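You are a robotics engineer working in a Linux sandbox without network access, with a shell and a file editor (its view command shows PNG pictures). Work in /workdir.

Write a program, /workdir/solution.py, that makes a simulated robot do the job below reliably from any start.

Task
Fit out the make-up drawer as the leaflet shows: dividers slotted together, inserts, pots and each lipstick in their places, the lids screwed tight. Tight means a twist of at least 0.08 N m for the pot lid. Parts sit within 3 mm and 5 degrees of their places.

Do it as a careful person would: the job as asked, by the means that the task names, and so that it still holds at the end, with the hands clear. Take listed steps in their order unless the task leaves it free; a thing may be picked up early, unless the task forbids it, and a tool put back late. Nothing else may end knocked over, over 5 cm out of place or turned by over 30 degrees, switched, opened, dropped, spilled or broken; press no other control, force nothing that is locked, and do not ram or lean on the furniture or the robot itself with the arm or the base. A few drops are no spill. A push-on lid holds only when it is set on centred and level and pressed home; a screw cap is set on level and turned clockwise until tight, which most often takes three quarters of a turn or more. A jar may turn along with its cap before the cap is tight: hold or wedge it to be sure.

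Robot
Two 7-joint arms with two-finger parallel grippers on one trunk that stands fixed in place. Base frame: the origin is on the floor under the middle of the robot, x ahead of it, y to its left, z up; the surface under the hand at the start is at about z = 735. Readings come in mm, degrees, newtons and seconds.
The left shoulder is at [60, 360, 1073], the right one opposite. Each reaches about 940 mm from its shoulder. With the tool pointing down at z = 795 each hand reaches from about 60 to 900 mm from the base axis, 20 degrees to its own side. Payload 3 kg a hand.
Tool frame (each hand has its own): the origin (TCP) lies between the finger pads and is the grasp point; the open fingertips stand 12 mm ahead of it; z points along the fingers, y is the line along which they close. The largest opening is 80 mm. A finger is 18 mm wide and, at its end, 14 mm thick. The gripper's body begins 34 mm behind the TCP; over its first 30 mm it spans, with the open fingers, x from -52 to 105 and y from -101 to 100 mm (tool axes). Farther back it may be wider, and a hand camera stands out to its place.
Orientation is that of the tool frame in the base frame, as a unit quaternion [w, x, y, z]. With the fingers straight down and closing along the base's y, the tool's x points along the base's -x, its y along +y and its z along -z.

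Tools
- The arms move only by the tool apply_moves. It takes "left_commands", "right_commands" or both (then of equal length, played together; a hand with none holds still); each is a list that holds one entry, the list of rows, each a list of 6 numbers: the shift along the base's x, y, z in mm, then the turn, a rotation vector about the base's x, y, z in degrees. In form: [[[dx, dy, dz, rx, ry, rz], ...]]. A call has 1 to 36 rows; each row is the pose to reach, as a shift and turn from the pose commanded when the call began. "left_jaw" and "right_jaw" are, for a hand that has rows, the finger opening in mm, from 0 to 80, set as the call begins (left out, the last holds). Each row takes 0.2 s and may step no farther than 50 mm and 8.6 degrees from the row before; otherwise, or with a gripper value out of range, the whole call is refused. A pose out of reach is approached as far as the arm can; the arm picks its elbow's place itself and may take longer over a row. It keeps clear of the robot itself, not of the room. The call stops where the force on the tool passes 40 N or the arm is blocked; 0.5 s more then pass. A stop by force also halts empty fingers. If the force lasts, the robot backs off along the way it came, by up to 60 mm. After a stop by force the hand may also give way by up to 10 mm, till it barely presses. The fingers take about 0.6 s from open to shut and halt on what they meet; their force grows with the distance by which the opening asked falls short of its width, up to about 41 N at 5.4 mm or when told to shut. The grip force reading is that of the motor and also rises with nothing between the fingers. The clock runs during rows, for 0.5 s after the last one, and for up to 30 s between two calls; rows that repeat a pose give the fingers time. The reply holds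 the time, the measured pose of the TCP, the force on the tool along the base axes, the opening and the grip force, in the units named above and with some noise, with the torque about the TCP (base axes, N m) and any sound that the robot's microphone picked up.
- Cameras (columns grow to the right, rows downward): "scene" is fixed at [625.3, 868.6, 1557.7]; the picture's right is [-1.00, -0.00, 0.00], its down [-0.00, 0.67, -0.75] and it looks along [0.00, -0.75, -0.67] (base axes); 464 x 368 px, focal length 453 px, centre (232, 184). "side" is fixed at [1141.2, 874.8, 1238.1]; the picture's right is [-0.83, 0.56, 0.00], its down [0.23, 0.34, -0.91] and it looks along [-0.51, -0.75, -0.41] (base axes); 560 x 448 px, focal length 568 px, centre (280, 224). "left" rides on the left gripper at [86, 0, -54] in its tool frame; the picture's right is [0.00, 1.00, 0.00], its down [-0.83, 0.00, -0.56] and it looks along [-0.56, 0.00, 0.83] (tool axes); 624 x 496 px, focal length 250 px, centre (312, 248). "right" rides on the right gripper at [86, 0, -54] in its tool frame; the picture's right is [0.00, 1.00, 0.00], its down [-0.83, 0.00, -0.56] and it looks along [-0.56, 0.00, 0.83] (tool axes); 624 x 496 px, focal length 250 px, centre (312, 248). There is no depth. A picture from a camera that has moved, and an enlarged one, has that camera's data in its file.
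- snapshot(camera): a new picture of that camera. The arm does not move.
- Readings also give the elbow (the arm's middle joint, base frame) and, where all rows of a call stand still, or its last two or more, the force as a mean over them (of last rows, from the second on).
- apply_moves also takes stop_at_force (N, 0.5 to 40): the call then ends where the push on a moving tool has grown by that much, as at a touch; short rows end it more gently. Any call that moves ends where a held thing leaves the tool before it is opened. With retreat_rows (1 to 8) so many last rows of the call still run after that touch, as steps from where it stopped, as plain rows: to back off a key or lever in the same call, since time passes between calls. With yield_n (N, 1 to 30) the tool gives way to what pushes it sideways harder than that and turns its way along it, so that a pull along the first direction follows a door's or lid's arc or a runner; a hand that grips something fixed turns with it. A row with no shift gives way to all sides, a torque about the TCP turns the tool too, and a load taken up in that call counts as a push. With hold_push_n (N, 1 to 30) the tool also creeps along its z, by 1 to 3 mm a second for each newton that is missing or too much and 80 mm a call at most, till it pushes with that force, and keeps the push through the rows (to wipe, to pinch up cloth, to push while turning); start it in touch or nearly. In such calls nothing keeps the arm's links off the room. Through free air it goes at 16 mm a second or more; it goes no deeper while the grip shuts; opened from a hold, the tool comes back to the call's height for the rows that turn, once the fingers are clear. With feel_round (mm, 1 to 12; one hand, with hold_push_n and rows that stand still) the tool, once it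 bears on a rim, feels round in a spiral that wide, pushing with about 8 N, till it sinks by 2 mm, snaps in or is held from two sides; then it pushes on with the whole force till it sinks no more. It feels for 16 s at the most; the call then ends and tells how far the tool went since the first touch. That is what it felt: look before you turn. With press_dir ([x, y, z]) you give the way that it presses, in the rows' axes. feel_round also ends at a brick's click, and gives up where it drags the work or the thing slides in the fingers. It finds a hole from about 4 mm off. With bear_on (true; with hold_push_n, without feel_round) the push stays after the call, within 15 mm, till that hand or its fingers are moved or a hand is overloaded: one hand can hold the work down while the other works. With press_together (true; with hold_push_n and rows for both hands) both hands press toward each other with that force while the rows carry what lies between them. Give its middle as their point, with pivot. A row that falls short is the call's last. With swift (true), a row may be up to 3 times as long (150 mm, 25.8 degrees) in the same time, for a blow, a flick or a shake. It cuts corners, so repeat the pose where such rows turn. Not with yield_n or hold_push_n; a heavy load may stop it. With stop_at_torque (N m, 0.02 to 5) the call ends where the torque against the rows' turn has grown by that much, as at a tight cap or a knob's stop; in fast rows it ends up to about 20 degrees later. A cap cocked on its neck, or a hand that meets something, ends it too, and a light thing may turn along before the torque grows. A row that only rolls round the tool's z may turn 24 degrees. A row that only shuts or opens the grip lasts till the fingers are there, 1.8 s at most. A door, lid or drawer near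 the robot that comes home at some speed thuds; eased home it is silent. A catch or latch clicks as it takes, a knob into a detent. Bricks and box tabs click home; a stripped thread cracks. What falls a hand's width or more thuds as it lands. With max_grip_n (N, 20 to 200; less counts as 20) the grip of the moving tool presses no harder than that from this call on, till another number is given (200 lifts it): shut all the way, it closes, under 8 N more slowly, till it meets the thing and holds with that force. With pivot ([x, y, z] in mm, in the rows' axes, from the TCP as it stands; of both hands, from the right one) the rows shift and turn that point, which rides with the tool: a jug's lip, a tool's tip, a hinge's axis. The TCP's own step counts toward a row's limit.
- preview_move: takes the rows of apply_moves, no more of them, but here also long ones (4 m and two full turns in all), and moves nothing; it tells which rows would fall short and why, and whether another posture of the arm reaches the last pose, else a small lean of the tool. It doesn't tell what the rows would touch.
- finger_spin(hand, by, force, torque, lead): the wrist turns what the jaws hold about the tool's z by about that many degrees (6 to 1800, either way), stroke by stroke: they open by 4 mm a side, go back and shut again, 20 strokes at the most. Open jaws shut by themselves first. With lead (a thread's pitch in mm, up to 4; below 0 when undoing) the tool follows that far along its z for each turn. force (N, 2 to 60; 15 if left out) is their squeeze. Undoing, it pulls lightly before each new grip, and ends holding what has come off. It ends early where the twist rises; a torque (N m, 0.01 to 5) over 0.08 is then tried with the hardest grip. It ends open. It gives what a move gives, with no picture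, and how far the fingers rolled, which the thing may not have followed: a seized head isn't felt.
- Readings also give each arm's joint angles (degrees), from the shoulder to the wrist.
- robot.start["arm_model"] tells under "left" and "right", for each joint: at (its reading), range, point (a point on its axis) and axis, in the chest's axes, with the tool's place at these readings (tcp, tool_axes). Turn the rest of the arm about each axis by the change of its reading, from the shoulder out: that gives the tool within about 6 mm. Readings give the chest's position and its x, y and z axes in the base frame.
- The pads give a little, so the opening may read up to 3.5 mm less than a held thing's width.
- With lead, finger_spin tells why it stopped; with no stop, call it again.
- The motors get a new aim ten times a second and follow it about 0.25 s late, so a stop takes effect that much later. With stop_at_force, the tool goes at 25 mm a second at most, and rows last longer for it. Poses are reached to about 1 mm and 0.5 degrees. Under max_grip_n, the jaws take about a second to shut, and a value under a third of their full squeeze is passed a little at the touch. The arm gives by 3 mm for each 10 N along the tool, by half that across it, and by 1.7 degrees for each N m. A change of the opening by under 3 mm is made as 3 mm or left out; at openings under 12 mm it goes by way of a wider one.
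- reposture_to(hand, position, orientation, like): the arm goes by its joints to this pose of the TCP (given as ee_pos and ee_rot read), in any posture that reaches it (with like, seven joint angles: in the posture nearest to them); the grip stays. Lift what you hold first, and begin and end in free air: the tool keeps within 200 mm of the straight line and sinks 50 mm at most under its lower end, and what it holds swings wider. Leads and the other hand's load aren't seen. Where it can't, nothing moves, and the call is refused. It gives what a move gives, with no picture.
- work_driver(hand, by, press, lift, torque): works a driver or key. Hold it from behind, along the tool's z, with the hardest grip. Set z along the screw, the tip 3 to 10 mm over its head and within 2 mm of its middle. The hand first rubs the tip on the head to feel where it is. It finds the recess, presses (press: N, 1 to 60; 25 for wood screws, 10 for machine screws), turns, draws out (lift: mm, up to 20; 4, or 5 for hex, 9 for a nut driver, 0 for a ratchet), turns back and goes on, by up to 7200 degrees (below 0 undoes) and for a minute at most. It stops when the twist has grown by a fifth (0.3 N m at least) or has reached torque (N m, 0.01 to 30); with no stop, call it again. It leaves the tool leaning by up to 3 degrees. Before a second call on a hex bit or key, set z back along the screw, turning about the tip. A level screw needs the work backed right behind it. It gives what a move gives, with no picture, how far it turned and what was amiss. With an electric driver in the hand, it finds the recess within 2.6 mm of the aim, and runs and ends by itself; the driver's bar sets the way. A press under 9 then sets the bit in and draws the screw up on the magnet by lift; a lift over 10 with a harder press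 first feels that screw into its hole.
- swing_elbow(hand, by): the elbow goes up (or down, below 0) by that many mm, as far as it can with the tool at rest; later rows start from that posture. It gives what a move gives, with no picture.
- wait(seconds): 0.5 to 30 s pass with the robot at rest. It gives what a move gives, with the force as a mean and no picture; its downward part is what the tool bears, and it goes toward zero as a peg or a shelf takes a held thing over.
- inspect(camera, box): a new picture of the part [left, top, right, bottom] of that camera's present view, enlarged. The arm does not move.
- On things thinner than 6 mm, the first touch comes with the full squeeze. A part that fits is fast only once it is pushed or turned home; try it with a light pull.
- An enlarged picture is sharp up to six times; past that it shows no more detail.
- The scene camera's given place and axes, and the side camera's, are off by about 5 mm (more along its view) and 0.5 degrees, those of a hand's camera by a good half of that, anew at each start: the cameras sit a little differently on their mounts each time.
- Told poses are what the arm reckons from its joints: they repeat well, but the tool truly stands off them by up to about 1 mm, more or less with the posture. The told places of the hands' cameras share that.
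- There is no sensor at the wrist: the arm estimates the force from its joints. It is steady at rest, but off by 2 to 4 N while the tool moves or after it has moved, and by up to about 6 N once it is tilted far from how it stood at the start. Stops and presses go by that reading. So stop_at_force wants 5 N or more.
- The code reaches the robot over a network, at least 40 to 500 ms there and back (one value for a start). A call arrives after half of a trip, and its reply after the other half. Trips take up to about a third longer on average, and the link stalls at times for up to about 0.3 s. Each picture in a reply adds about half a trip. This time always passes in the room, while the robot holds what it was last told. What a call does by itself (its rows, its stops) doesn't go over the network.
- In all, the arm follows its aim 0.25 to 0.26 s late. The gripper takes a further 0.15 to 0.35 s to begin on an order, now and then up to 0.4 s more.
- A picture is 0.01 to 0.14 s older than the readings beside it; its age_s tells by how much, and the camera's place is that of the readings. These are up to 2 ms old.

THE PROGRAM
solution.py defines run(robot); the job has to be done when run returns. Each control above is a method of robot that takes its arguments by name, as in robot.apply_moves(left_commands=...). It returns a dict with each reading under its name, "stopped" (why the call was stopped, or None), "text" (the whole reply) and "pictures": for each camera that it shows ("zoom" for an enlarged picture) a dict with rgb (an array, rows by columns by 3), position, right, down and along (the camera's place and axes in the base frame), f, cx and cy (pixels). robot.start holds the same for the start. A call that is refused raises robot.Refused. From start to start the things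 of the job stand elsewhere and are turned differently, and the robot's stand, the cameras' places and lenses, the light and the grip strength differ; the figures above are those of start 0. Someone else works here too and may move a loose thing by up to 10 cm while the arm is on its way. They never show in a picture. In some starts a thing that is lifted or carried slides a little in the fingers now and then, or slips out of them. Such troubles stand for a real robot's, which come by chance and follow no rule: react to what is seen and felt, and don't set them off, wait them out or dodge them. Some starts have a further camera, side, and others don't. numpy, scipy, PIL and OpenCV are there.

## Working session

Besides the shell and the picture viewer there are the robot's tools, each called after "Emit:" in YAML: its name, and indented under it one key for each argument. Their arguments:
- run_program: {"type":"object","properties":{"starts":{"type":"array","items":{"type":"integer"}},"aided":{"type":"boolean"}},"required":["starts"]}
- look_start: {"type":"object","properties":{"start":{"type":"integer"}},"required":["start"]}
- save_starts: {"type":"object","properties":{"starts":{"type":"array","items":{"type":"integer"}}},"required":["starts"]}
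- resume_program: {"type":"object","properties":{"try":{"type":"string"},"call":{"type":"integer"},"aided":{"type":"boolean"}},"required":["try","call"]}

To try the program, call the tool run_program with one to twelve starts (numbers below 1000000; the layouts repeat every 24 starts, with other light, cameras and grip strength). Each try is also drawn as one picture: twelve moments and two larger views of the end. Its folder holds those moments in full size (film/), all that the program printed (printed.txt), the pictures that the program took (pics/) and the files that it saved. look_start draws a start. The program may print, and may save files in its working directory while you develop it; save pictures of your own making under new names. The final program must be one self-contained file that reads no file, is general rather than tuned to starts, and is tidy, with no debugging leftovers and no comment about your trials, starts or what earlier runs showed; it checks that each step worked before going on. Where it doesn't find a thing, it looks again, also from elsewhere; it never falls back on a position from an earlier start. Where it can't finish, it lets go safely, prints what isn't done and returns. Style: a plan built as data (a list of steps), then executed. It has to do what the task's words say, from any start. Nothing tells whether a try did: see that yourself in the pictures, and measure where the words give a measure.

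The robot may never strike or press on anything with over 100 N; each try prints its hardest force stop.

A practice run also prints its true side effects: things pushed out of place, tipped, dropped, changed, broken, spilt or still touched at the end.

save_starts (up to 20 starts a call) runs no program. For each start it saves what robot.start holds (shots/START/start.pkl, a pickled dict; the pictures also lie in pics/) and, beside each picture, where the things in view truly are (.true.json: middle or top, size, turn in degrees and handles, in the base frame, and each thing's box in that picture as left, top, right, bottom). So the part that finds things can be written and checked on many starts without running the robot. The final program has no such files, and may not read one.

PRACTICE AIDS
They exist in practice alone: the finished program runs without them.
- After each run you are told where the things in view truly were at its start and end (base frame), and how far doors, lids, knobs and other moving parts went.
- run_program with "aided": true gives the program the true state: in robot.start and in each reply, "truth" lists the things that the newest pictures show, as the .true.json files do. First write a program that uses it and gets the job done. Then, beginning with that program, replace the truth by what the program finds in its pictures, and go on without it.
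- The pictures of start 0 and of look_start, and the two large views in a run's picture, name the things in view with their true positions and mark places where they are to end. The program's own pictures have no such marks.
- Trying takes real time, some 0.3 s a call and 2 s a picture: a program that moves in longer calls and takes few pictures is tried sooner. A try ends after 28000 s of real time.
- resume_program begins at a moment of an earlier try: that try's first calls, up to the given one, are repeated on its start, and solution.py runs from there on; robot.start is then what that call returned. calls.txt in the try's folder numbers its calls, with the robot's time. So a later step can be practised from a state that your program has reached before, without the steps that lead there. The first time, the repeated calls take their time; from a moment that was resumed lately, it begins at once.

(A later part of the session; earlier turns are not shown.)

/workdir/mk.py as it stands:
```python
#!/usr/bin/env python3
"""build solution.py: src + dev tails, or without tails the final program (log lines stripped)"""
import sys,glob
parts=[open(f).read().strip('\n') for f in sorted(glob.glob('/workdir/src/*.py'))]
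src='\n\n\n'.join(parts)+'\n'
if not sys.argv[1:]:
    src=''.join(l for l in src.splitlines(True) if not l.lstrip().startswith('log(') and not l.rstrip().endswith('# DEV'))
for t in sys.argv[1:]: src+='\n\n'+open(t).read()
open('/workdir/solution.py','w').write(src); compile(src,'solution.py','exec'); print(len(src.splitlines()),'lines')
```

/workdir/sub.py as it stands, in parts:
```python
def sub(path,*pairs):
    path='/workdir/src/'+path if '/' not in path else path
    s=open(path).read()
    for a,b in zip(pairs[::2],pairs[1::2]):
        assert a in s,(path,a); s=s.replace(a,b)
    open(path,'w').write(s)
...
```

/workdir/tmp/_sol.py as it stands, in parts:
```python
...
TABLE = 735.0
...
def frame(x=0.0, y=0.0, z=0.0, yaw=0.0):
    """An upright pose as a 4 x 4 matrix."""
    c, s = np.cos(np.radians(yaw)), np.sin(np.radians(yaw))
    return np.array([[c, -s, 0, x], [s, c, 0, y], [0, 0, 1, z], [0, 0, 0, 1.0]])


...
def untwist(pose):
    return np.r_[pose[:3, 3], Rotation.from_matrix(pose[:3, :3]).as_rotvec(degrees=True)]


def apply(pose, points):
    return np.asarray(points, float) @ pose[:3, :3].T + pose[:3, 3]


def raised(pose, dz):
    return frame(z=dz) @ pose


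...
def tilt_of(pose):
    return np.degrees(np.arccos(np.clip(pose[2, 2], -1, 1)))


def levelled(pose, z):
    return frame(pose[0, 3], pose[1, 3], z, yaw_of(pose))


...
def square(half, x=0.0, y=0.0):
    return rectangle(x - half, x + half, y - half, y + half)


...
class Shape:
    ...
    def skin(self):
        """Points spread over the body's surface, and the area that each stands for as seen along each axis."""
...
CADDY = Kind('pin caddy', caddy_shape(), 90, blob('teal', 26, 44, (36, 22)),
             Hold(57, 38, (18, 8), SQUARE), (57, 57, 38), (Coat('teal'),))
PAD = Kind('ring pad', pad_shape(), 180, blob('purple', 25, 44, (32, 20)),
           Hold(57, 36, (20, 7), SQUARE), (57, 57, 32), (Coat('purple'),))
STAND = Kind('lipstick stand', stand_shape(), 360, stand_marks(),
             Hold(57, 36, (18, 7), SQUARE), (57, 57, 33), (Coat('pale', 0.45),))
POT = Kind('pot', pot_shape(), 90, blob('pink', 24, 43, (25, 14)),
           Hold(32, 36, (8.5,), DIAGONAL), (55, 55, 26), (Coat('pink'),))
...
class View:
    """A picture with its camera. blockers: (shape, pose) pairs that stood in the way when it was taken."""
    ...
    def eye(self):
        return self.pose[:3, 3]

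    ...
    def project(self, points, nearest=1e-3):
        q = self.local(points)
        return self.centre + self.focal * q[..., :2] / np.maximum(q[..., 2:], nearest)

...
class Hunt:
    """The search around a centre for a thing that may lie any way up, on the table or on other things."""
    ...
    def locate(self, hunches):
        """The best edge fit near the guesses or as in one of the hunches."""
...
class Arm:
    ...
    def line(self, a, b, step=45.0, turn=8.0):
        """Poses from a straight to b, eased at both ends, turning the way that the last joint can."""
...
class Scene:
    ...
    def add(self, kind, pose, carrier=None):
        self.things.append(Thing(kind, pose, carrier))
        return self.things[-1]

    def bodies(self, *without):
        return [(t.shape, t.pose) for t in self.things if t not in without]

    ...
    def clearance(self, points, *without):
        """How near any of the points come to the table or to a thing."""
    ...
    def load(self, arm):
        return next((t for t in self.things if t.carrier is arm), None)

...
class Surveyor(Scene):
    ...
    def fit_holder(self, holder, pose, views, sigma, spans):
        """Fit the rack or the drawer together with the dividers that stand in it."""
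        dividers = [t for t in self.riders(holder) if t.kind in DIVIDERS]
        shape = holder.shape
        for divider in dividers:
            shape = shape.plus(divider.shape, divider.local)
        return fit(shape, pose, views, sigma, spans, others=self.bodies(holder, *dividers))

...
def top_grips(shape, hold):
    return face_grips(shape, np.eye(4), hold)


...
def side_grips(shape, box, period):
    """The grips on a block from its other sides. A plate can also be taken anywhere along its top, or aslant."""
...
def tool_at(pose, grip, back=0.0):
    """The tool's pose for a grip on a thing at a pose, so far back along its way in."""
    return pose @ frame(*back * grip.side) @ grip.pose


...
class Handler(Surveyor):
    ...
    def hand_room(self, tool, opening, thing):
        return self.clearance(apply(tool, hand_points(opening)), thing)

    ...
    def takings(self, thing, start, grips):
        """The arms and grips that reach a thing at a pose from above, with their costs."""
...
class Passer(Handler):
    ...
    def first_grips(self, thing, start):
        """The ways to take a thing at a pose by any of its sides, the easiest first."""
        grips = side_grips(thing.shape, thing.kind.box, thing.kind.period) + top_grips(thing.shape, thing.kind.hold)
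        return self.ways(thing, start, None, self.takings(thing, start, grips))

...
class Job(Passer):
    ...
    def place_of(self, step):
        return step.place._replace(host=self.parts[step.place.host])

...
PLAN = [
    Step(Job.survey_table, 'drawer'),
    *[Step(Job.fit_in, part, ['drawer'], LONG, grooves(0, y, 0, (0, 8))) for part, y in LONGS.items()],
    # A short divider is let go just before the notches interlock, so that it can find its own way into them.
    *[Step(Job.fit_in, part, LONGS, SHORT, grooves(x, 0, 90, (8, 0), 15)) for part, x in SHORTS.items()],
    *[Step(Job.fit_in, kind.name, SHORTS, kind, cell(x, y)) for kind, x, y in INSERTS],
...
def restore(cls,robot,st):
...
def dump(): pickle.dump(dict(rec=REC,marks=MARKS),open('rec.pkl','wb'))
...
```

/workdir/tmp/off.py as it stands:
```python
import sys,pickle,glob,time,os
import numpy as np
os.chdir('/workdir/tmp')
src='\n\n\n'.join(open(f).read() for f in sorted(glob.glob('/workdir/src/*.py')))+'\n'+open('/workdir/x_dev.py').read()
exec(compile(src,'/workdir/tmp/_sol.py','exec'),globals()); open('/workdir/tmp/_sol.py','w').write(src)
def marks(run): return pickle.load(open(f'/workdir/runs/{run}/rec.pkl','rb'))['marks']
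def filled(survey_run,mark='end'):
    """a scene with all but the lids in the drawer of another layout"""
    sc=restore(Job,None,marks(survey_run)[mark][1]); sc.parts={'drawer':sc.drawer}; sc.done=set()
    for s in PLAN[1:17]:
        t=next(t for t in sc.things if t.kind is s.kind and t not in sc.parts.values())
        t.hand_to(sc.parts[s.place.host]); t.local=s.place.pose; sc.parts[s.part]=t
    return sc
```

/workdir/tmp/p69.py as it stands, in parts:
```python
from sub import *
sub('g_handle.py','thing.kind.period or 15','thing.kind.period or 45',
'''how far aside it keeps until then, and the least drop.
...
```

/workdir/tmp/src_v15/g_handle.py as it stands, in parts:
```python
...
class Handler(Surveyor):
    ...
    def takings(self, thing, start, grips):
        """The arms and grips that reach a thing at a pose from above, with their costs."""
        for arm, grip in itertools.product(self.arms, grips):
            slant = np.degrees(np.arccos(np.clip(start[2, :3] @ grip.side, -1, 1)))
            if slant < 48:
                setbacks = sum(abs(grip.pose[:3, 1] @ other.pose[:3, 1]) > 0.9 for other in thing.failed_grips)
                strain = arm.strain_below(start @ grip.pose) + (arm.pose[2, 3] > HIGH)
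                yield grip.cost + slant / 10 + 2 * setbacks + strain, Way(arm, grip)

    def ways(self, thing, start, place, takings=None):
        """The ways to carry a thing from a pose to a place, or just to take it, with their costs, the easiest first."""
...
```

View /workdir/tmp/a.png

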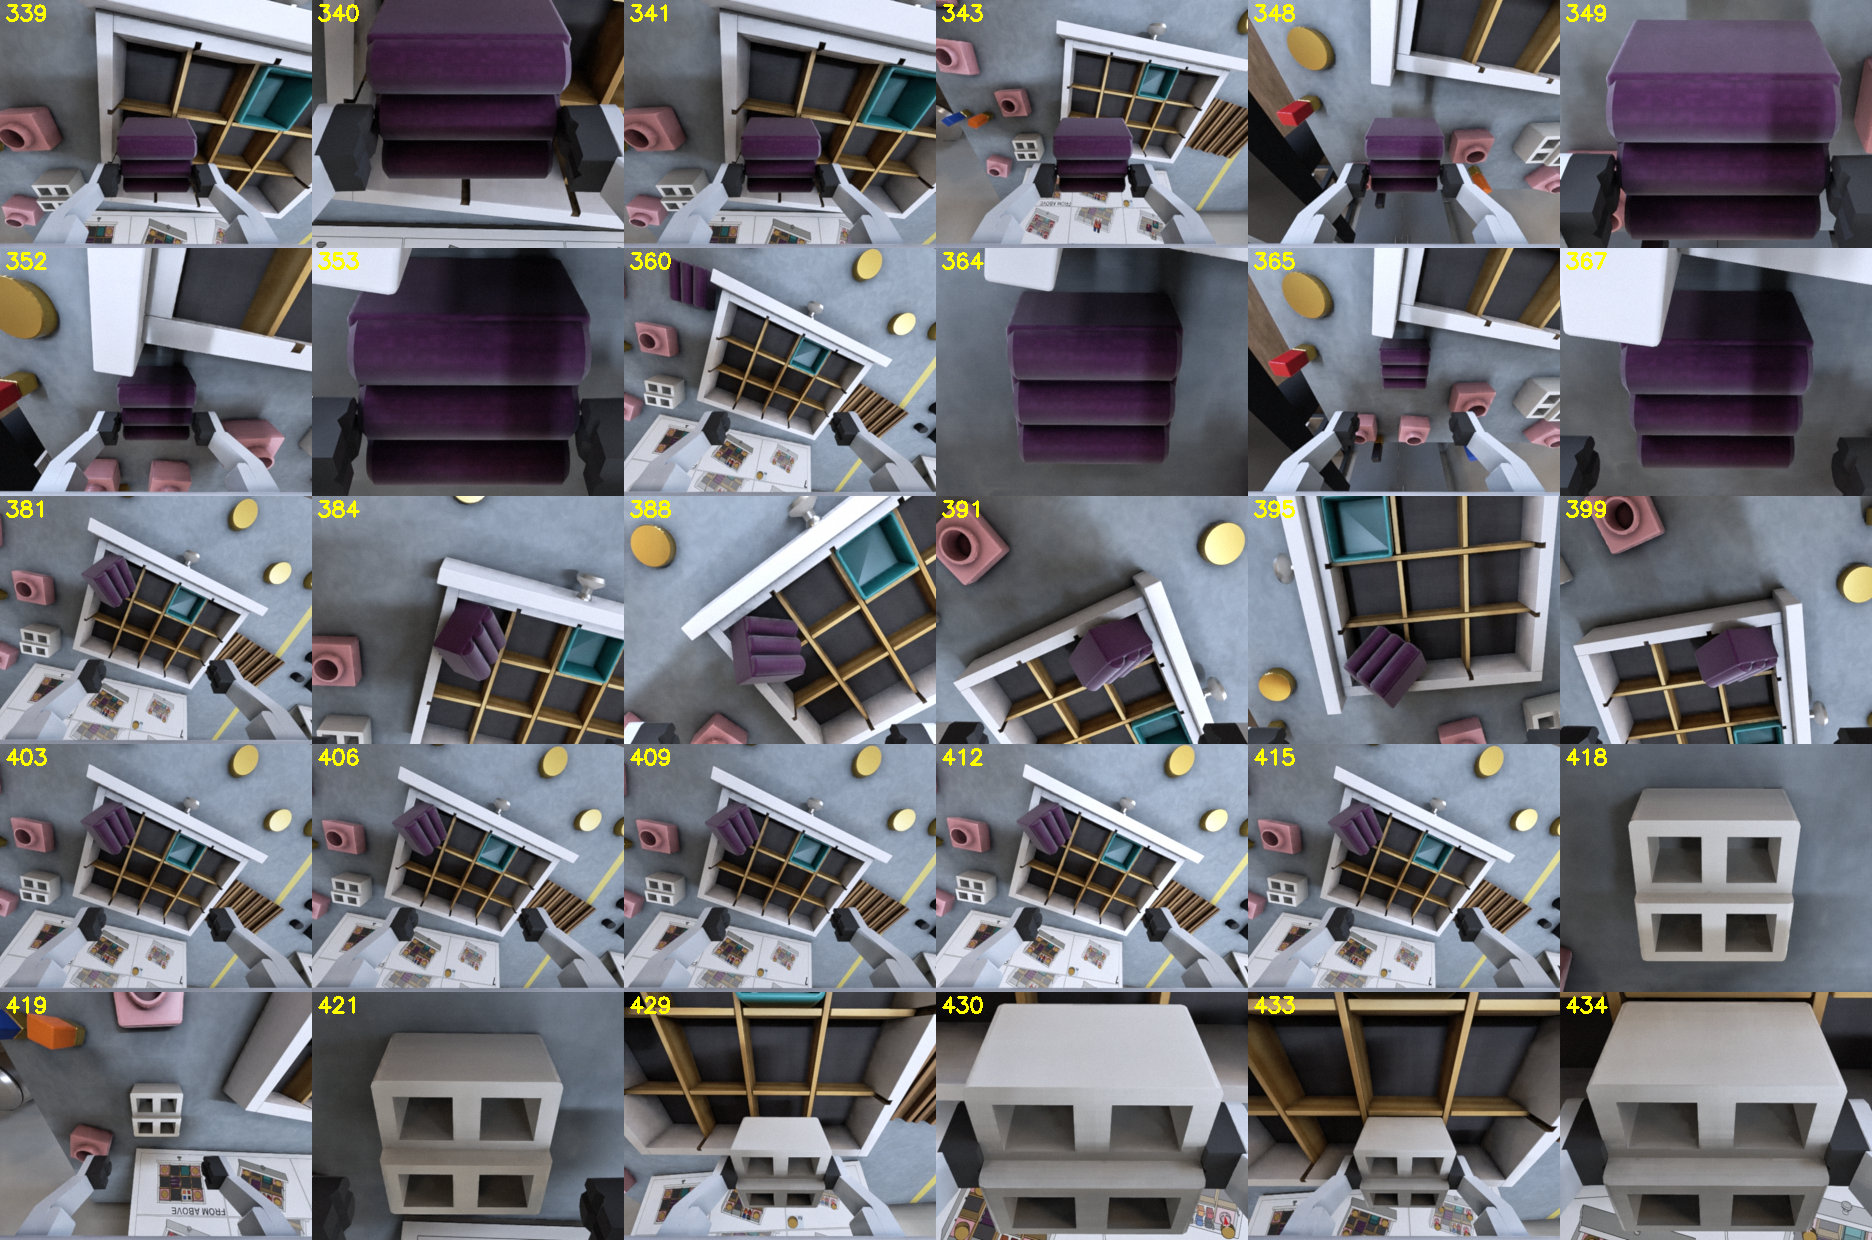

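```bash
cd /workdir; sed -n 1,60p src/c_vision.py | grep -n -A28 "^class View"; cat src/d_locate.py; grep -n -A12 "def fit_holder" src/f_scene.py
```

```text
3:class View:
4-    """A picture with its camera. blockers: (shape, pose) pairs that stood in the way when it was taken."""
5-
6-    def __init__(self, picture, mount=None, white=255.0):
7-        self.rgb, self.white = picture['rgb'], white
8-        u, _, vt = np.linalg.svd(np.array([picture['right'], picture['down'], picture['along']], float).T)
9-        self.told = np.eye(4)
10-        self.told[:3, :3], self.told[:3, 3] = u @ vt, picture['position']
11-        self.pose = self.told if mount is None else self.told @ mount
12-        self.focal = picture['f']
13-        self.centre = np.array([picture['cx'], picture['cy']]) - 0.5
14-        self.blockers = []
15-
16-    @cached_property
17-    def tone(self):
18-        """The picture with its dark parts lifted, so that edges in shade count too."""
19-        return 16 * np.sqrt(self.rgb.astype(np.float32) + 8)
20-
21-    @cached_property
22-    def grain(self):
23-        """The edge strength that noise alone gives."""
24-        smooth = self.tone[:-8:2] + self.tone[1:-7:2] + self.tone[3:-5:2] + self.tone[5:-3:2] + self.tone[6:-2:2]
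25-        return np.median(norm(smooth[::4, 2:] - smooth[::4, :-2], axis=2)) / 10
26-
27-    @lru_cache(48)
28-    def likeness(self, colour):
29-        """How much each pixel looks like a colour, from 0 to 1."""
30-        (hue, width), saturations, values = COLOURS[colour]
31-        h, s, v = cv2.split(cv2.cvtColor((self.rgb / self.white).astype(np.float32), cv2.COLOR_RGB2HSV))


# ---------------------------------------------------------------- finding a thing however it lies

class Trace:
    """What a view tells of a body that is not among the known ones: the odds that a pixel shows each of its coats."""

    def __init__(self, view, coats, bodies):
        size = np.array(view.rgb.shape[1::-1]) // 4
        table = view.meets(lattice(range(size[1]), range(size[0]))[:, ::-1] * 4 + 1.5, TABLE)
        solids = [solid.moved(pose) for shape, pose in view.blockers + bodies for solid in shape.solids]
        fronts = np.array([np.zeros(len(table))] + [solid.front(table, view.eye) for solid in solids])
        labels = fronts.argmax(0).reshape(size[::-1])
        present = np.unique(labels)
        self.view, self.size, self.points = view, size, table + fronts.max(0)[:, None] * (view.eye - table)
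        self.depth, self.odds = view.local(self.points)[:, 2], []
        window = min(int(15 * view.focal / np.median(self.depth)), 49) * 2 + 1
        for colour, share, _, _ in coats:
            like = cv2.resize(view.likeness(colour), tuple(size), interpolation=cv2.INTER_AREA)
            on_table = cv2.medianBlur((255 * like * (labels == 0)).astype(np.uint8), window) / 255
            on_bodies = np.array(ndimage.mean(like, labels, present))[np.searchsorted(present, labels)]
            usual = np.where(labels, on_bodies, on_table).clip(0.07, share)
            self.odds.append((like * np.log(share / usual) + (1 - like) * np.log((1 - share) / (1 - usual))).ravel())

    def rate(self, points, weights, coated):
        """The weighted odds for each of many sets of points. coated tells which of the points have each coat."""
        view = self.view
        q = (points - view.eye.astype(np.float32)) @ view.pose[:3, :3].astype(np.float32)
        u, v = ((q[..., k] * view.focal / np.maximum(q[..., 2], 1) + view.centre[k] + 0.5) / 4 for k in (0, 1))
        inside = (u > 0) & (u < self.size[0]) & (v > 0) & (v < self.size[1])
        index = inside * (v.astype(int) * self.size[0] + u.astype(int))
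        weights = weights * (inside & (q[..., 2] < self.depth[index] + 3))
        return sum((odds[index] * weights) @ which for odds, which in zip(self.odds, coated))


class Relief:
    """The heights of the table and the known bodies around a centre."""

    def __init__(self, centre, half, bodies):
        self.origin, self.heights = centre[:2] - half, np.full((int(2 * half),) * 2, TABLE, np.float32)
        solids = [apply(pose, solid.corners) for shape, pose in bodies for solid in shape.solids]
        for corners in sorted(solids, key=lambda corners: corners[:, 2].max()):
            cv2.fillConvexPoly(self.heights, np.rint(hull(corners) - self.origin).astype(np.int32), corners[:, 2].max())

    def gap(self, points):
        """How far each set of points can sink before it lies on something."""
        columns, rows = (np.clip(points[..., k] - self.origin[k], 0, len(self.heights) - 1).astype(int) for k in (0, 1))
        return (points[..., 2] - self.heights[rows, columns]).min(-1)


def lean_of(pose):
    """The rotation vector that lays the side of a thing that is most nearly on top level."""
    up = max(np.vstack([pose[:3, :3].T, -pose[:3, :3].T]), key=lambda axis: axis[2])
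    return Rotation.align_vectors([[0, 0, 1]], [up])[0].as_rotvec(degrees=True)


def merit_of(found):
    return (found.score - 0.35) * found.count ** 0.5


def refit(shape, pose, views, others, span=4):
    """Fit a thing anew near a pose, letting it slide and turn over the ground only."""
    turn, pivot = np.degrees(2 * span / shape.size.max()), frame(*apply(pose, shape.middle))
    return fit(shape.plain, pose, views, [3, 3, 0, 0, 0, 5], [span, span, 0, 0, 0, turn], pivot, others)


def polish(kind, pose, views, others):
    """Fit a thing freely near a pose, also trying it rolled a little."""
    shape, middle = kind.shape.plain, frame(*kind.shape.middle)
    if kind in DIVIDERS:
        spans, turns = [8, 3, 3, 0, 0, 0], [(roll, 0, 0) for roll in (0, -24, -12, 12, 24)]
    else:
        spans, turns = [3, 3, 3, 0, 0, 0], [(0, 0, 0), *10 * np.eye(3), *-10 * np.eye(3)]
    best = Fit(pose, 0, 0)
    for _ in range(4):
        starts = [best.pose @ middle @ twist([0, 0, 0, *turn]) for turn in turns]
        fits = [fit(shape, start @ inv(middle), views, LOOSE_SIGMA, spans, start, others) for start in starts]
        found = max(fits, key=merit_of)
        if best.count and merit_of(found) < merit_of(best) + 0.3:
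            break
        best = found
    return best


def notch_evidence(kind, pose, views, others):
    """How clearly the pictures show gaps in a divider where a pose puts its notches."""
    notches, edge, inward = (COLUMNS, DIVIDER_HEIGHT, -1) if kind is LONG else (ROWS, 0, 1)
    along, total = np.arange(-85, 86), 0
    notched = abs(along[6:-6, None] - np.array(notches)).min(1) <= 1
    for view in views:
        _, side, up = apply(inv(pose), view.eye) / norm(view.eye - pose[:3, 3])
        on_face = [(2 * np.sign(side), edge + inward * depth, abs(side)) for depth in (3, 7, 11)]
        for y, z, facing in [(0, edge, -inward * up)] + on_face:
            points = apply(pose, [(x, y, z) for x in along])
            seen, tones = view.shows(points, others), pixels(view.tone, view.project(points)[None])[0]
            seen = seen[6:-6] & seen[:-12] & seen[12:]
            dips = np.minimum(norm(tones[6:-6] - tones[:-12], axis=1), norm(tones[6:-6] - tones[12:], axis=1))
            dips /= dips + 16
            if facing > 0 and (seen & ~notched).any():
                total += facing * (dips[seen & notched] - dips[seen & ~notched].mean() - 0.1).sum()
    return total


class Hunt:
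    """The search around a centre for a thing that may lie any way up, on the table or on other things."""

    def __init__(self, kind, views, bodies, centre, half):
        self.kind, self.shape, self.views, self.bodies = kind, kind.shape, views, bodies
        skin, self.areas = kind.shape.skin
        self.skin = skin - kind.shape.middle
        self.coated = [(coat.low <= skin[:, 2]) & (skin[:, 2] < coat.high) for coat in kind.coats]
        self.traces = [Trace(view, kind.coats, bodies) for view in views]
        self.relief = Relief(centre, half + kind.shape.size.max(), bodies)
        seeds = np.vstack([trace.points[trace.odds[0] > 0.5] for trace in self.traces])
        self.seeds = seeds[norm(seeds[:, :2] - centre[:2], axis=1) < half + kind.shape.size.max() / 2]

    def spread(self, turns, middles):
        return (self.skin @ turns.transpose(0, 2, 1) + middles[:, None]).astype(np.float32)

    def rate(self, turns, middles):
        """How well the thing covers patches of its colours, and rests on something, in each of many poses."""
        points, total = self.spread(turns, middles), 0
        for trace in self.traces:
            sight = np.einsum('nij,ni->nj', turns, middles - trace.view.eye)
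            total += trace.rate(points, abs(sight) @ self.areas.T, self.coated) / norm(sight, axis=1)
        return total / self.areas.sum(0).max() / len(self.traces) - 0.01 * np.minimum(abs(self.relief.gap(points)), 10)

    def rating(self, pose):
        return self.rate(pose[None, :3, :3], apply(pose, [self.shape.middle]))[0]

    def guesses(self, count=3000):
        """For each side that the thing may lie on, the pose that rates best, the best of them first."""
        random, found = np.random.default_rng(len(self.seeds)), []
        levers = np.sqrt((self.skin ** 2).sum(1).mean() - (self.skin ** 2).mean(0))
        for face in FACES if len(self.seeds) else []:
            leans = random.normal(0, 0.35, (count, 3)) * [1, 1, 0] * (random.random((count, 1)) < 0.5)
            yaws = random.random((count, 1)) * [0, 0, 2 * np.pi]
            turns = (Rotation.from_rotvec(leans) * Rotation.from_rotvec(yaws)).as_matrix() @ face[:3, :3]
            middles = random.choice(self.seeds, count) - np.einsum('nij,nj->ni', turns, random.choice(self.skin, count))
            middles[:, 2] -= self.relief.gap(self.spread(turns, middles))
            for step in np.geomspace(5, 0.5, 18):
                best = np.argsort(-self.rate(turns, middles))[:40].repeat(12)
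                moves = random.normal(0, step, (len(best), 6)) * (random.random((len(best), 6)) < 0.6)
                moves[::12] = 0
                middles = middles[best] + np.einsum('nij,nj->ni', turns[best], moves[:, :3])
                turns = turns[best] @ Rotation.from_rotvec(0.7 * moves[:, 3:] / levers).as_matrix()
            found.append(np.eye(4))
            found[-1][:3, :3], found[-1][:3, 3] = turns[0], middles[0] - turns[0] @ self.shape.middle
        return sorted(found, key=self.rating, reverse=True)

    def level_out(self, pose):
        """A pose turned about the body's middle till it lies level, and set on what is under it."""
        pivot = frame(*apply(pose, self.shape.middle))
        turned = twist([0, 0, 0, *lean_of(pose)]) @ inv(pivot) @ pose
        core = apply(pivot @ np.diag([0.8, 0.8, 1, 1]) @ turned, self.shape.skin[0])
        return raised(pivot @ turned, -self.relief.gap(core))

    def locate(self, hunches):
        """The best edge fit near the guesses or as in one of the hunches."""
        shape, middle, guesses = self.shape, frame(*self.shape.middle), self.guesses()
        least = max([0.05] + [0.6 * self.rating(pose) for pose in guesses])
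        yaws = range(0, self.kind.period or 1, 90 if np.ptp(shape.size[:2]) < 3 else 180)
        starts = [pose @ middle @ flip @ frame(yaw=yaw) @ inv(middle)
                  for pose, flip, yaw in itertools.product(guesses, FACES[:2], yaws)]
        starts = [pose for pose in starts if self.rating(pose) > least]
        free = [fit(shape.plain, start, self.views, LOOSE_SIGMA, None, start @ middle, self.bodies,
                    reaches=(4, 3, 2, 1.2, 0.8)) for start in starts]
        free += [polish(self.kind, found.pose, self.views, self.bodies) for found in sorted(free, key=merit_of)[-3:]]
        level = [self.level_out(pose) for pose in starts + [f.pose for f in free] if norm(lean_of(pose)) < 20]
        fits = [(0.04, refit(shape, pose, self.views, self.bodies)) for pose in level + hunches]
        fits += [(-0.1 * (norm(lean_of(f.pose)) < 6), f) for f in free] + [(0, Fit(np.eye(4), 0, 0))]
        found = max(fits, key=lambda pair: merit_of(pair[1]) + pair[0] * pair[1].count ** 0.5)[1]
        if self.kind in DIVIDERS:
            flips = [found.pose @ middle @ flip @ inv(middle) for flip in FACES[:2]]
            evidence = [notch_evidence(self.kind, pose, self.views, self.bodies) for pose in flips]
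            return found._replace(pose=flips[np.argmax(evidence)])
        return found
226:    def fit_holder(self, holder, pose, views, sigma, spans):
227-        """Fit the rack or the drawer together with the dividers that stand in it."""
228-        dividers = [t for t in self.riders(holder) if t.kind in DIVIDERS]
229-        shape = holder.shape
230-        for divider in dividers:
231-            shape = shape.plus(divider.shape, divider.local)
232-        return fit(shape, pose, views, sigma, spans, others=self.bodies(holder, *dividers))
233-
234-    def find(self, kind, views, count):
235-        """The poses of up to so many upright things of a kind, the surest first."""
236-        rated = []
237-        for pose, match in self.candidates(kind, views, 540, count + 2):
238-            if match > 0.25:
```

```bash
cd /workdir; cat > tmp/o8.py <<'EOF'
exec(open('/workdir/tmp/off.py').read())
import json
from PIL import Image
def view(n):
    f=glob.glob(f'/workdir/runs/076_start115/pics/{n}_*.png')[0]; d=json.load(open(f[:-3]+'json')); d['rgb']=np.array(Image.open(f).convert('RGB'))
    return View(d,None,210.0)
V=[view(n) for n in (384,388,391,395,399)]
sc=restore(Job,None,marks('075_start66')['s7'][1])
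sc.things=[t for t in sc.things if t is sc.drawer or t.carrier is sc.drawer]
sc.drawer.pose=frame(567.5,492.5,TABLE,-99.2)
f=sc.fit_holder(sc.drawer,sc.drawer.pose,V,[3,3,1,.2,.2,1],[6,6,0,0,0,2]); print(untwist(f.pose).round(1),f.score,f.count); sc.drawer.pose=f.pose
c=np.r_[496,403,TABLE]; out=[]
for vs in (V[:3],V):
    t=time.time(); g=Hunt(PAD,vs,sc.bodies(),c,130).locate([]); print(apply(g.pose,PAD.shape.middle).round(1),round(tilt_of(g.pose)),g.pose[2,:3].round(2),g.score,g.count,time.time()-t); out.append(g.pose)
pickle.dump((sc.drawer.pose,out),open('/workdir/tmp/pad115.pkl','wb'))
for pose in out:
    pad=sc.add(PAD,pose)
    print('clearance of the pad',sc.clearance(apply(pose,PAD.shape.skin[0]),pad))
    print('first',[(round(c,1),w.grip.side.round(),w.grip.pitch,w.grip.depth) for c,w in itertools.islice(sc.first_grips(pad,pose),5)])
    grips=side_grips(pad.shape,PAD.box,PAD.period)+top_grips(pad.shape,PAD.hold); rows=[]
    for c,w in sc.takings(pad,pose,grips):
        tool=tool_at(pose,w.grip,max(0,7-w.grip.depth))
        rows.append((round(float(sc.hand_room(tool,w.grip.width+3,pad)),1),round(float(c),1),w.arm.side,w.grip.side.round().tolist(),w.grip.pose[:3,1].round().tolist(),w.grip.pitch,w.grip.depth,w.grip.pose[:3,3].round().tolist()))
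    for r in sorted([r for r in rows if r[1]<np.inf],reverse=True)[:8]: print(r)
    sc.things.remove(pad)
ims=[]
for v in V:
    im=v.rgb[...,::-1].copy()
    for pose,col in zip(out,((0,255,0),(0,255,255))):
        P=v.project(apply(pose,[(x,y,z) for z in (0,32) for x,y in square(28.5)]))
        for a,b in [(i,(i+1)%4) for i in range(4)]+[(4+i,4+(i+1)%4) for i in range(4)]+[(i,i+4) for i in range(4)]: cv2.line(im,tuple(P[a].round().astype(int).tolist()),tuple(P[b].round().astype(int).tolist()),col,1)
    m=P.mean(0).astype(int); x,y=np.clip(m-110,0,[im.shape[1]-220,im.shape[0]-220]); ims.append(cv2.resize(im[y:y+220,x:x+220],(380,380)))
cv2.imwrite('/workdir/tmp/a.png',np.hstack(ims))
EOF
timeout 200 python3 tmp/o8.py
```

```text
[568.8 487.  736.5   0.   -1.2 -99.8] 0.42792877225866915 5335
[495.2 399.3 798.5] 54 [-0.51 -0.63  0.59] 0.791871921182266 812 7.793190240859985
[495.1 399.3 798.6] 54 [-0.51 -0.63  0.59] 0.7490909090909091 1375 8.33962368965149
clearance of the pad 2.175161084786083
first []
clearance of the pad 2.213309244115891
first []
```

View /workdir/tmp/a.png

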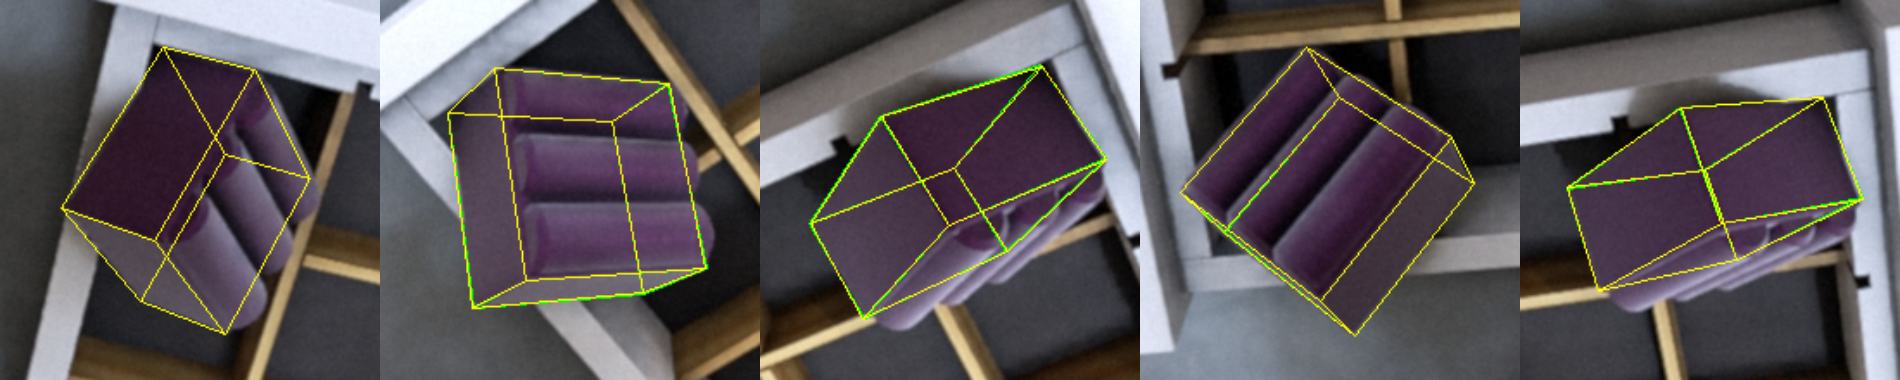

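```bash
cd /workdir; PYTHONPATH=. python3 - <<'EOF'
from sub import *
sub('g_handle.py','            if slant < 48:\n','            if slant < steepest:\n',
'''        """The arms and grips that reach a thing at a pose from above, with their costs."""
''','''        """The arms and grips that reach a thing at a pose from above, with their costs."""
        steepest = max(48, np.degrees(np.arccos(min(abs(start[2, :3]).max(), 1))) + 8)
''')
EOF
cat > tmp/o9.py <<'EOF'
exec(open('/workdir/tmp/off.py').read())
D,out=pickle.load(open('/workdir/tmp/pad115.pkl','rb')); pose=out[0]
sc=restore(Job,None,marks('075_start66')['s7'][1])
sc.drawer.pose=levelled(D,TABLE); sc.things=[t for t in sc.things if t is sc.drawer or t.carrier is sc.drawer or t in (sc.leaflet,)]
pad=sc.add(PAD,pose); place=sc.place_of(PLAN[7])
show=lambda c,w:(round(float(c),1),w.arm.side,w.grip.side.round().tolist(),w.grip.pitch,w.grip.depth,(pose@w.grip.pose)[2,:3].round(2).tolist(),w.opening,w.release,w.drop)
for cw in itertools.islice(sc.first_grips(pad,pose),6): print('first',show(*cw))
for cw in itertools.islice(sc.ways(pad,pose,place),6): print('direct',show(*cw))
# random tumbles onto a corner: is there any grip?
rng=np.random.default_rng(0); sc.things.remove(pad)
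for kind in (PAD,POT,STAND,CADDY):
    ok=0
    for i in range(20):
        up=rng.choice([-1,1],3)+rng.normal(0,.12,3); R=np.eye(4); R[:3,:3]=Rotation.align_vectors([[0,0,1]],[up])[0].as_matrix()
        x,y=rng.choice([-96,-32,32,96]),rng.choice([-64,0,64]); P=sc.drawer.pose@frame(x,y,120,rng.uniform(0,360))@R@frame(*-kind.shape.middle)
        t=sc.add(kind,P)
        while sc.clearance(apply(t.pose,kind.shape.skin[0]),t)>0.5: t.pose=raised(t.pose,-1)
        ok+=any(sc.first_grips(t,t.pose)); sc.things.remove(t)
    print(kind.name,ok,'of 20')
EOF
timeout 200 python3 tmp/o9.py
```

```text
first (5.1, 'left', [0.0, -1.0, 0.0], 0, 14, [0.59, -0.51, -0.63], np.float64(71.0), None, None)
first (5.3, 'left', [0.0, -1.0, 0.0], 0, 14, [0.59, -0.51, -0.63], np.float64(71.0), None, None)
first (5.3, 'left', [0.0, -1.0, 0.0], 0, 14, [0.59, -0.51, -0.63], np.float64(71.0), None, None)
first (6.1, 'left', [0.0, -1.0, 0.0], -7, 14, [0.66, -0.51, -0.55], np.float64(71.0), None, None)
first (6.1, 'left', [0.0, -1.0, 0.0], 7, 14, [0.5, -0.51, -0.69], np.float64(71.0), None, None)
first (6.3, 'left', [0.0, -1.0, 0.0], -7, 14, [0.66, -0.51, -0.55], np.float64(71.0), None, None)
direct (14.1, 'left', [0.0, 0.0, 1.0], 7, 7, [0.55, 0.51, -0.66], 66.0, 65, np.float64(0.0))
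direct (14.2, 'left', [0.0, 0.0, 1.0], -28, 20, [-0.28, -0.51, -0.81], 62.0, 65, np.float64(14.0))
direct (14.2, 'left', [0.0, 0.0, 1.0], -28, 7, [-0.28, -0.51, -0.81], 71, 65, np.float64(0.0))
direct (14.5, 'left', [0.0, 0.0, 1.0], 7, 20, [0.55, 0.51, -0.66], 60.0, 65, np.float64(14.0))
direct (14.7, 'left', [0.0, 0.0, 1.0], 14, 7, [0.47, 0.51, -0.72], 71, 65, np.float64(0.0))
direct (14.8, 'left', [0.0, 0.0, 1.0], 14, 20, [0.47, 0.51, -0.72], 62.0, 65, np.float64(14.0))
ring pad 20 of 20
pot 16 of 20
lipstick stand 19 of 20
pin caddy 19 of 20
```

```bash
cd /workdir && python3 mk.py && python3 tmp/lint.py | grep -v shadows; awk 'length>120' solution.py; wc -l solution.py; diff solution.py tmp/final_076.py
```

```text
2409 lines
unused globals ['run']
unused locals scan {'score'}
unused locals look_over {'step'}
unread attrs set()
2409 solution.py
1561d1560
<         steepest = max(48, np.degrees(np.arccos(min(abs(start[2, :3]).max(), 1))) + 8)
1564c1563
<             if slant < steepest:
---
>             if slant < 48:
```

```bash
cd /workdir && sed -n 1535,1600p solution.py; cp solution.py tmp/final_077.py
```

```text
    def hand_room(self, tool, opening, thing):
        return self.clearance(apply(tool, hand_points(opening)), thing)

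    def opening_for(self, thing, start, grip):
        """The cost and the widest opening with which the fingers fit around a thing, or None."""
        tool = tool_at(start, grip, max(0, 7 - grip.depth))
        for cost, slack, margin in ((0, 7, 3), (0.7, 4.5, 1.5), (2, 2.5, 0.7), (3, 1.5, 0.3)):
            opening = max(grip.width + 2 * slack, 13)
            if self.hand_room(tool, opening, thing) > margin:
                shuts = all(self.hand_room(tool, width, thing) > 0 for width in np.arange(grip.width + 2, opening, 6))
                return (cost, opening) if shuts else None
        return None

    def release_for(self, thing, way, place):
        """The cost, the opening and the drop with which the fingers can let go of a thing, or None."""
        tool = frame_of(place.host) @ way.goal @ way.grip.pose
        guided = min(0.55 * (place.mouth - place.pose[2, 3]), 15)
        for drop, (cost, slack) in itertools.product(np.arange(place.drop, guided + 0.1, 2), ((0, 4), (0.3, 1.5))):
            opening = max(way.grip.width + 2 * slack, 13)
            if self.hand_room(raised(tool, drop), opening, thing) > place.room:
                return cost + (drop - place.drop) / 6, opening, drop
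        return None

    def takings(self, thing, start, grips):
        """The arms and grips that reach a thing at a pose from above, with their costs."""
        steepest = max(48, np.degrees(np.arccos(min(abs(start[2, :3]).max(), 1))) + 8)
        for arm, grip in itertools.product(self.arms, grips):
            slant = np.degrees(np.arccos(np.clip(start[2, :3] @ grip.side, -1, 1)))
            if slant < steepest:
                setbacks = sum(abs(grip.pose[:3, 1] @ other.pose[:3, 1]) > 0.9 for other in thing.failed_grips)
                strain = arm.strain_below(start @ grip.pose) + (arm.pose[2, 3] > HIGH)
                yield grip.cost + slant / 10 + 2 * setbacks + strain, Way(arm, grip)

    def ways(self, thing, start, place, takings=None):
        """The ways to carry a thing from a pose to a place, or just to take it, with their costs, the easiest first."""
        if takings is None:
            takings = self.takings(thing, start, top_grips(thing.shape, thing.kind.hold))
        options, order, releases = [], itertools.count(), {}

        def offer(cost, way):
            if cost < np.inf:
                heapq.heappush(options, (cost, next(order), way))

        for taking in takings:
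            offer(*taking)
        while options:
            cost, _, way = heapq.heappop(options)
            if way.opening is None:
                if taking := self.opening_for(thing, start, way.grip):
                    offer(cost + taking[0], way._replace(opening=taking[1]))
            elif place is None or way.release:
                yield cost, way
            elif way.goal is None:
                roll = way.arm.posture(start @ way.grip.pose)[2]
                for turn in range(0, 360, thing.kind.period or 45):
                    goal = place.pose @ frame(yaw=turn)
                    leave = frame_of(place.host) @ goal @ way.grip.pose
                    winding = abs(roll - way.arm.posture(leave)[2])
                    offer(cost + way.arm.strain_below(leave) + winding / 150, way._replace(goal=goal))
            else:
                key = (way.grip.width, *(way.goal @ way.grip.pose).round(3).flat)
                if key not in releases:
                    releases[key] = self.release_for(thing, way, place)
                if leaving := releases[key]:
                    offer(cost + leaving[0], way._replace(release=leaving[1], drop=leaving[2]))
```

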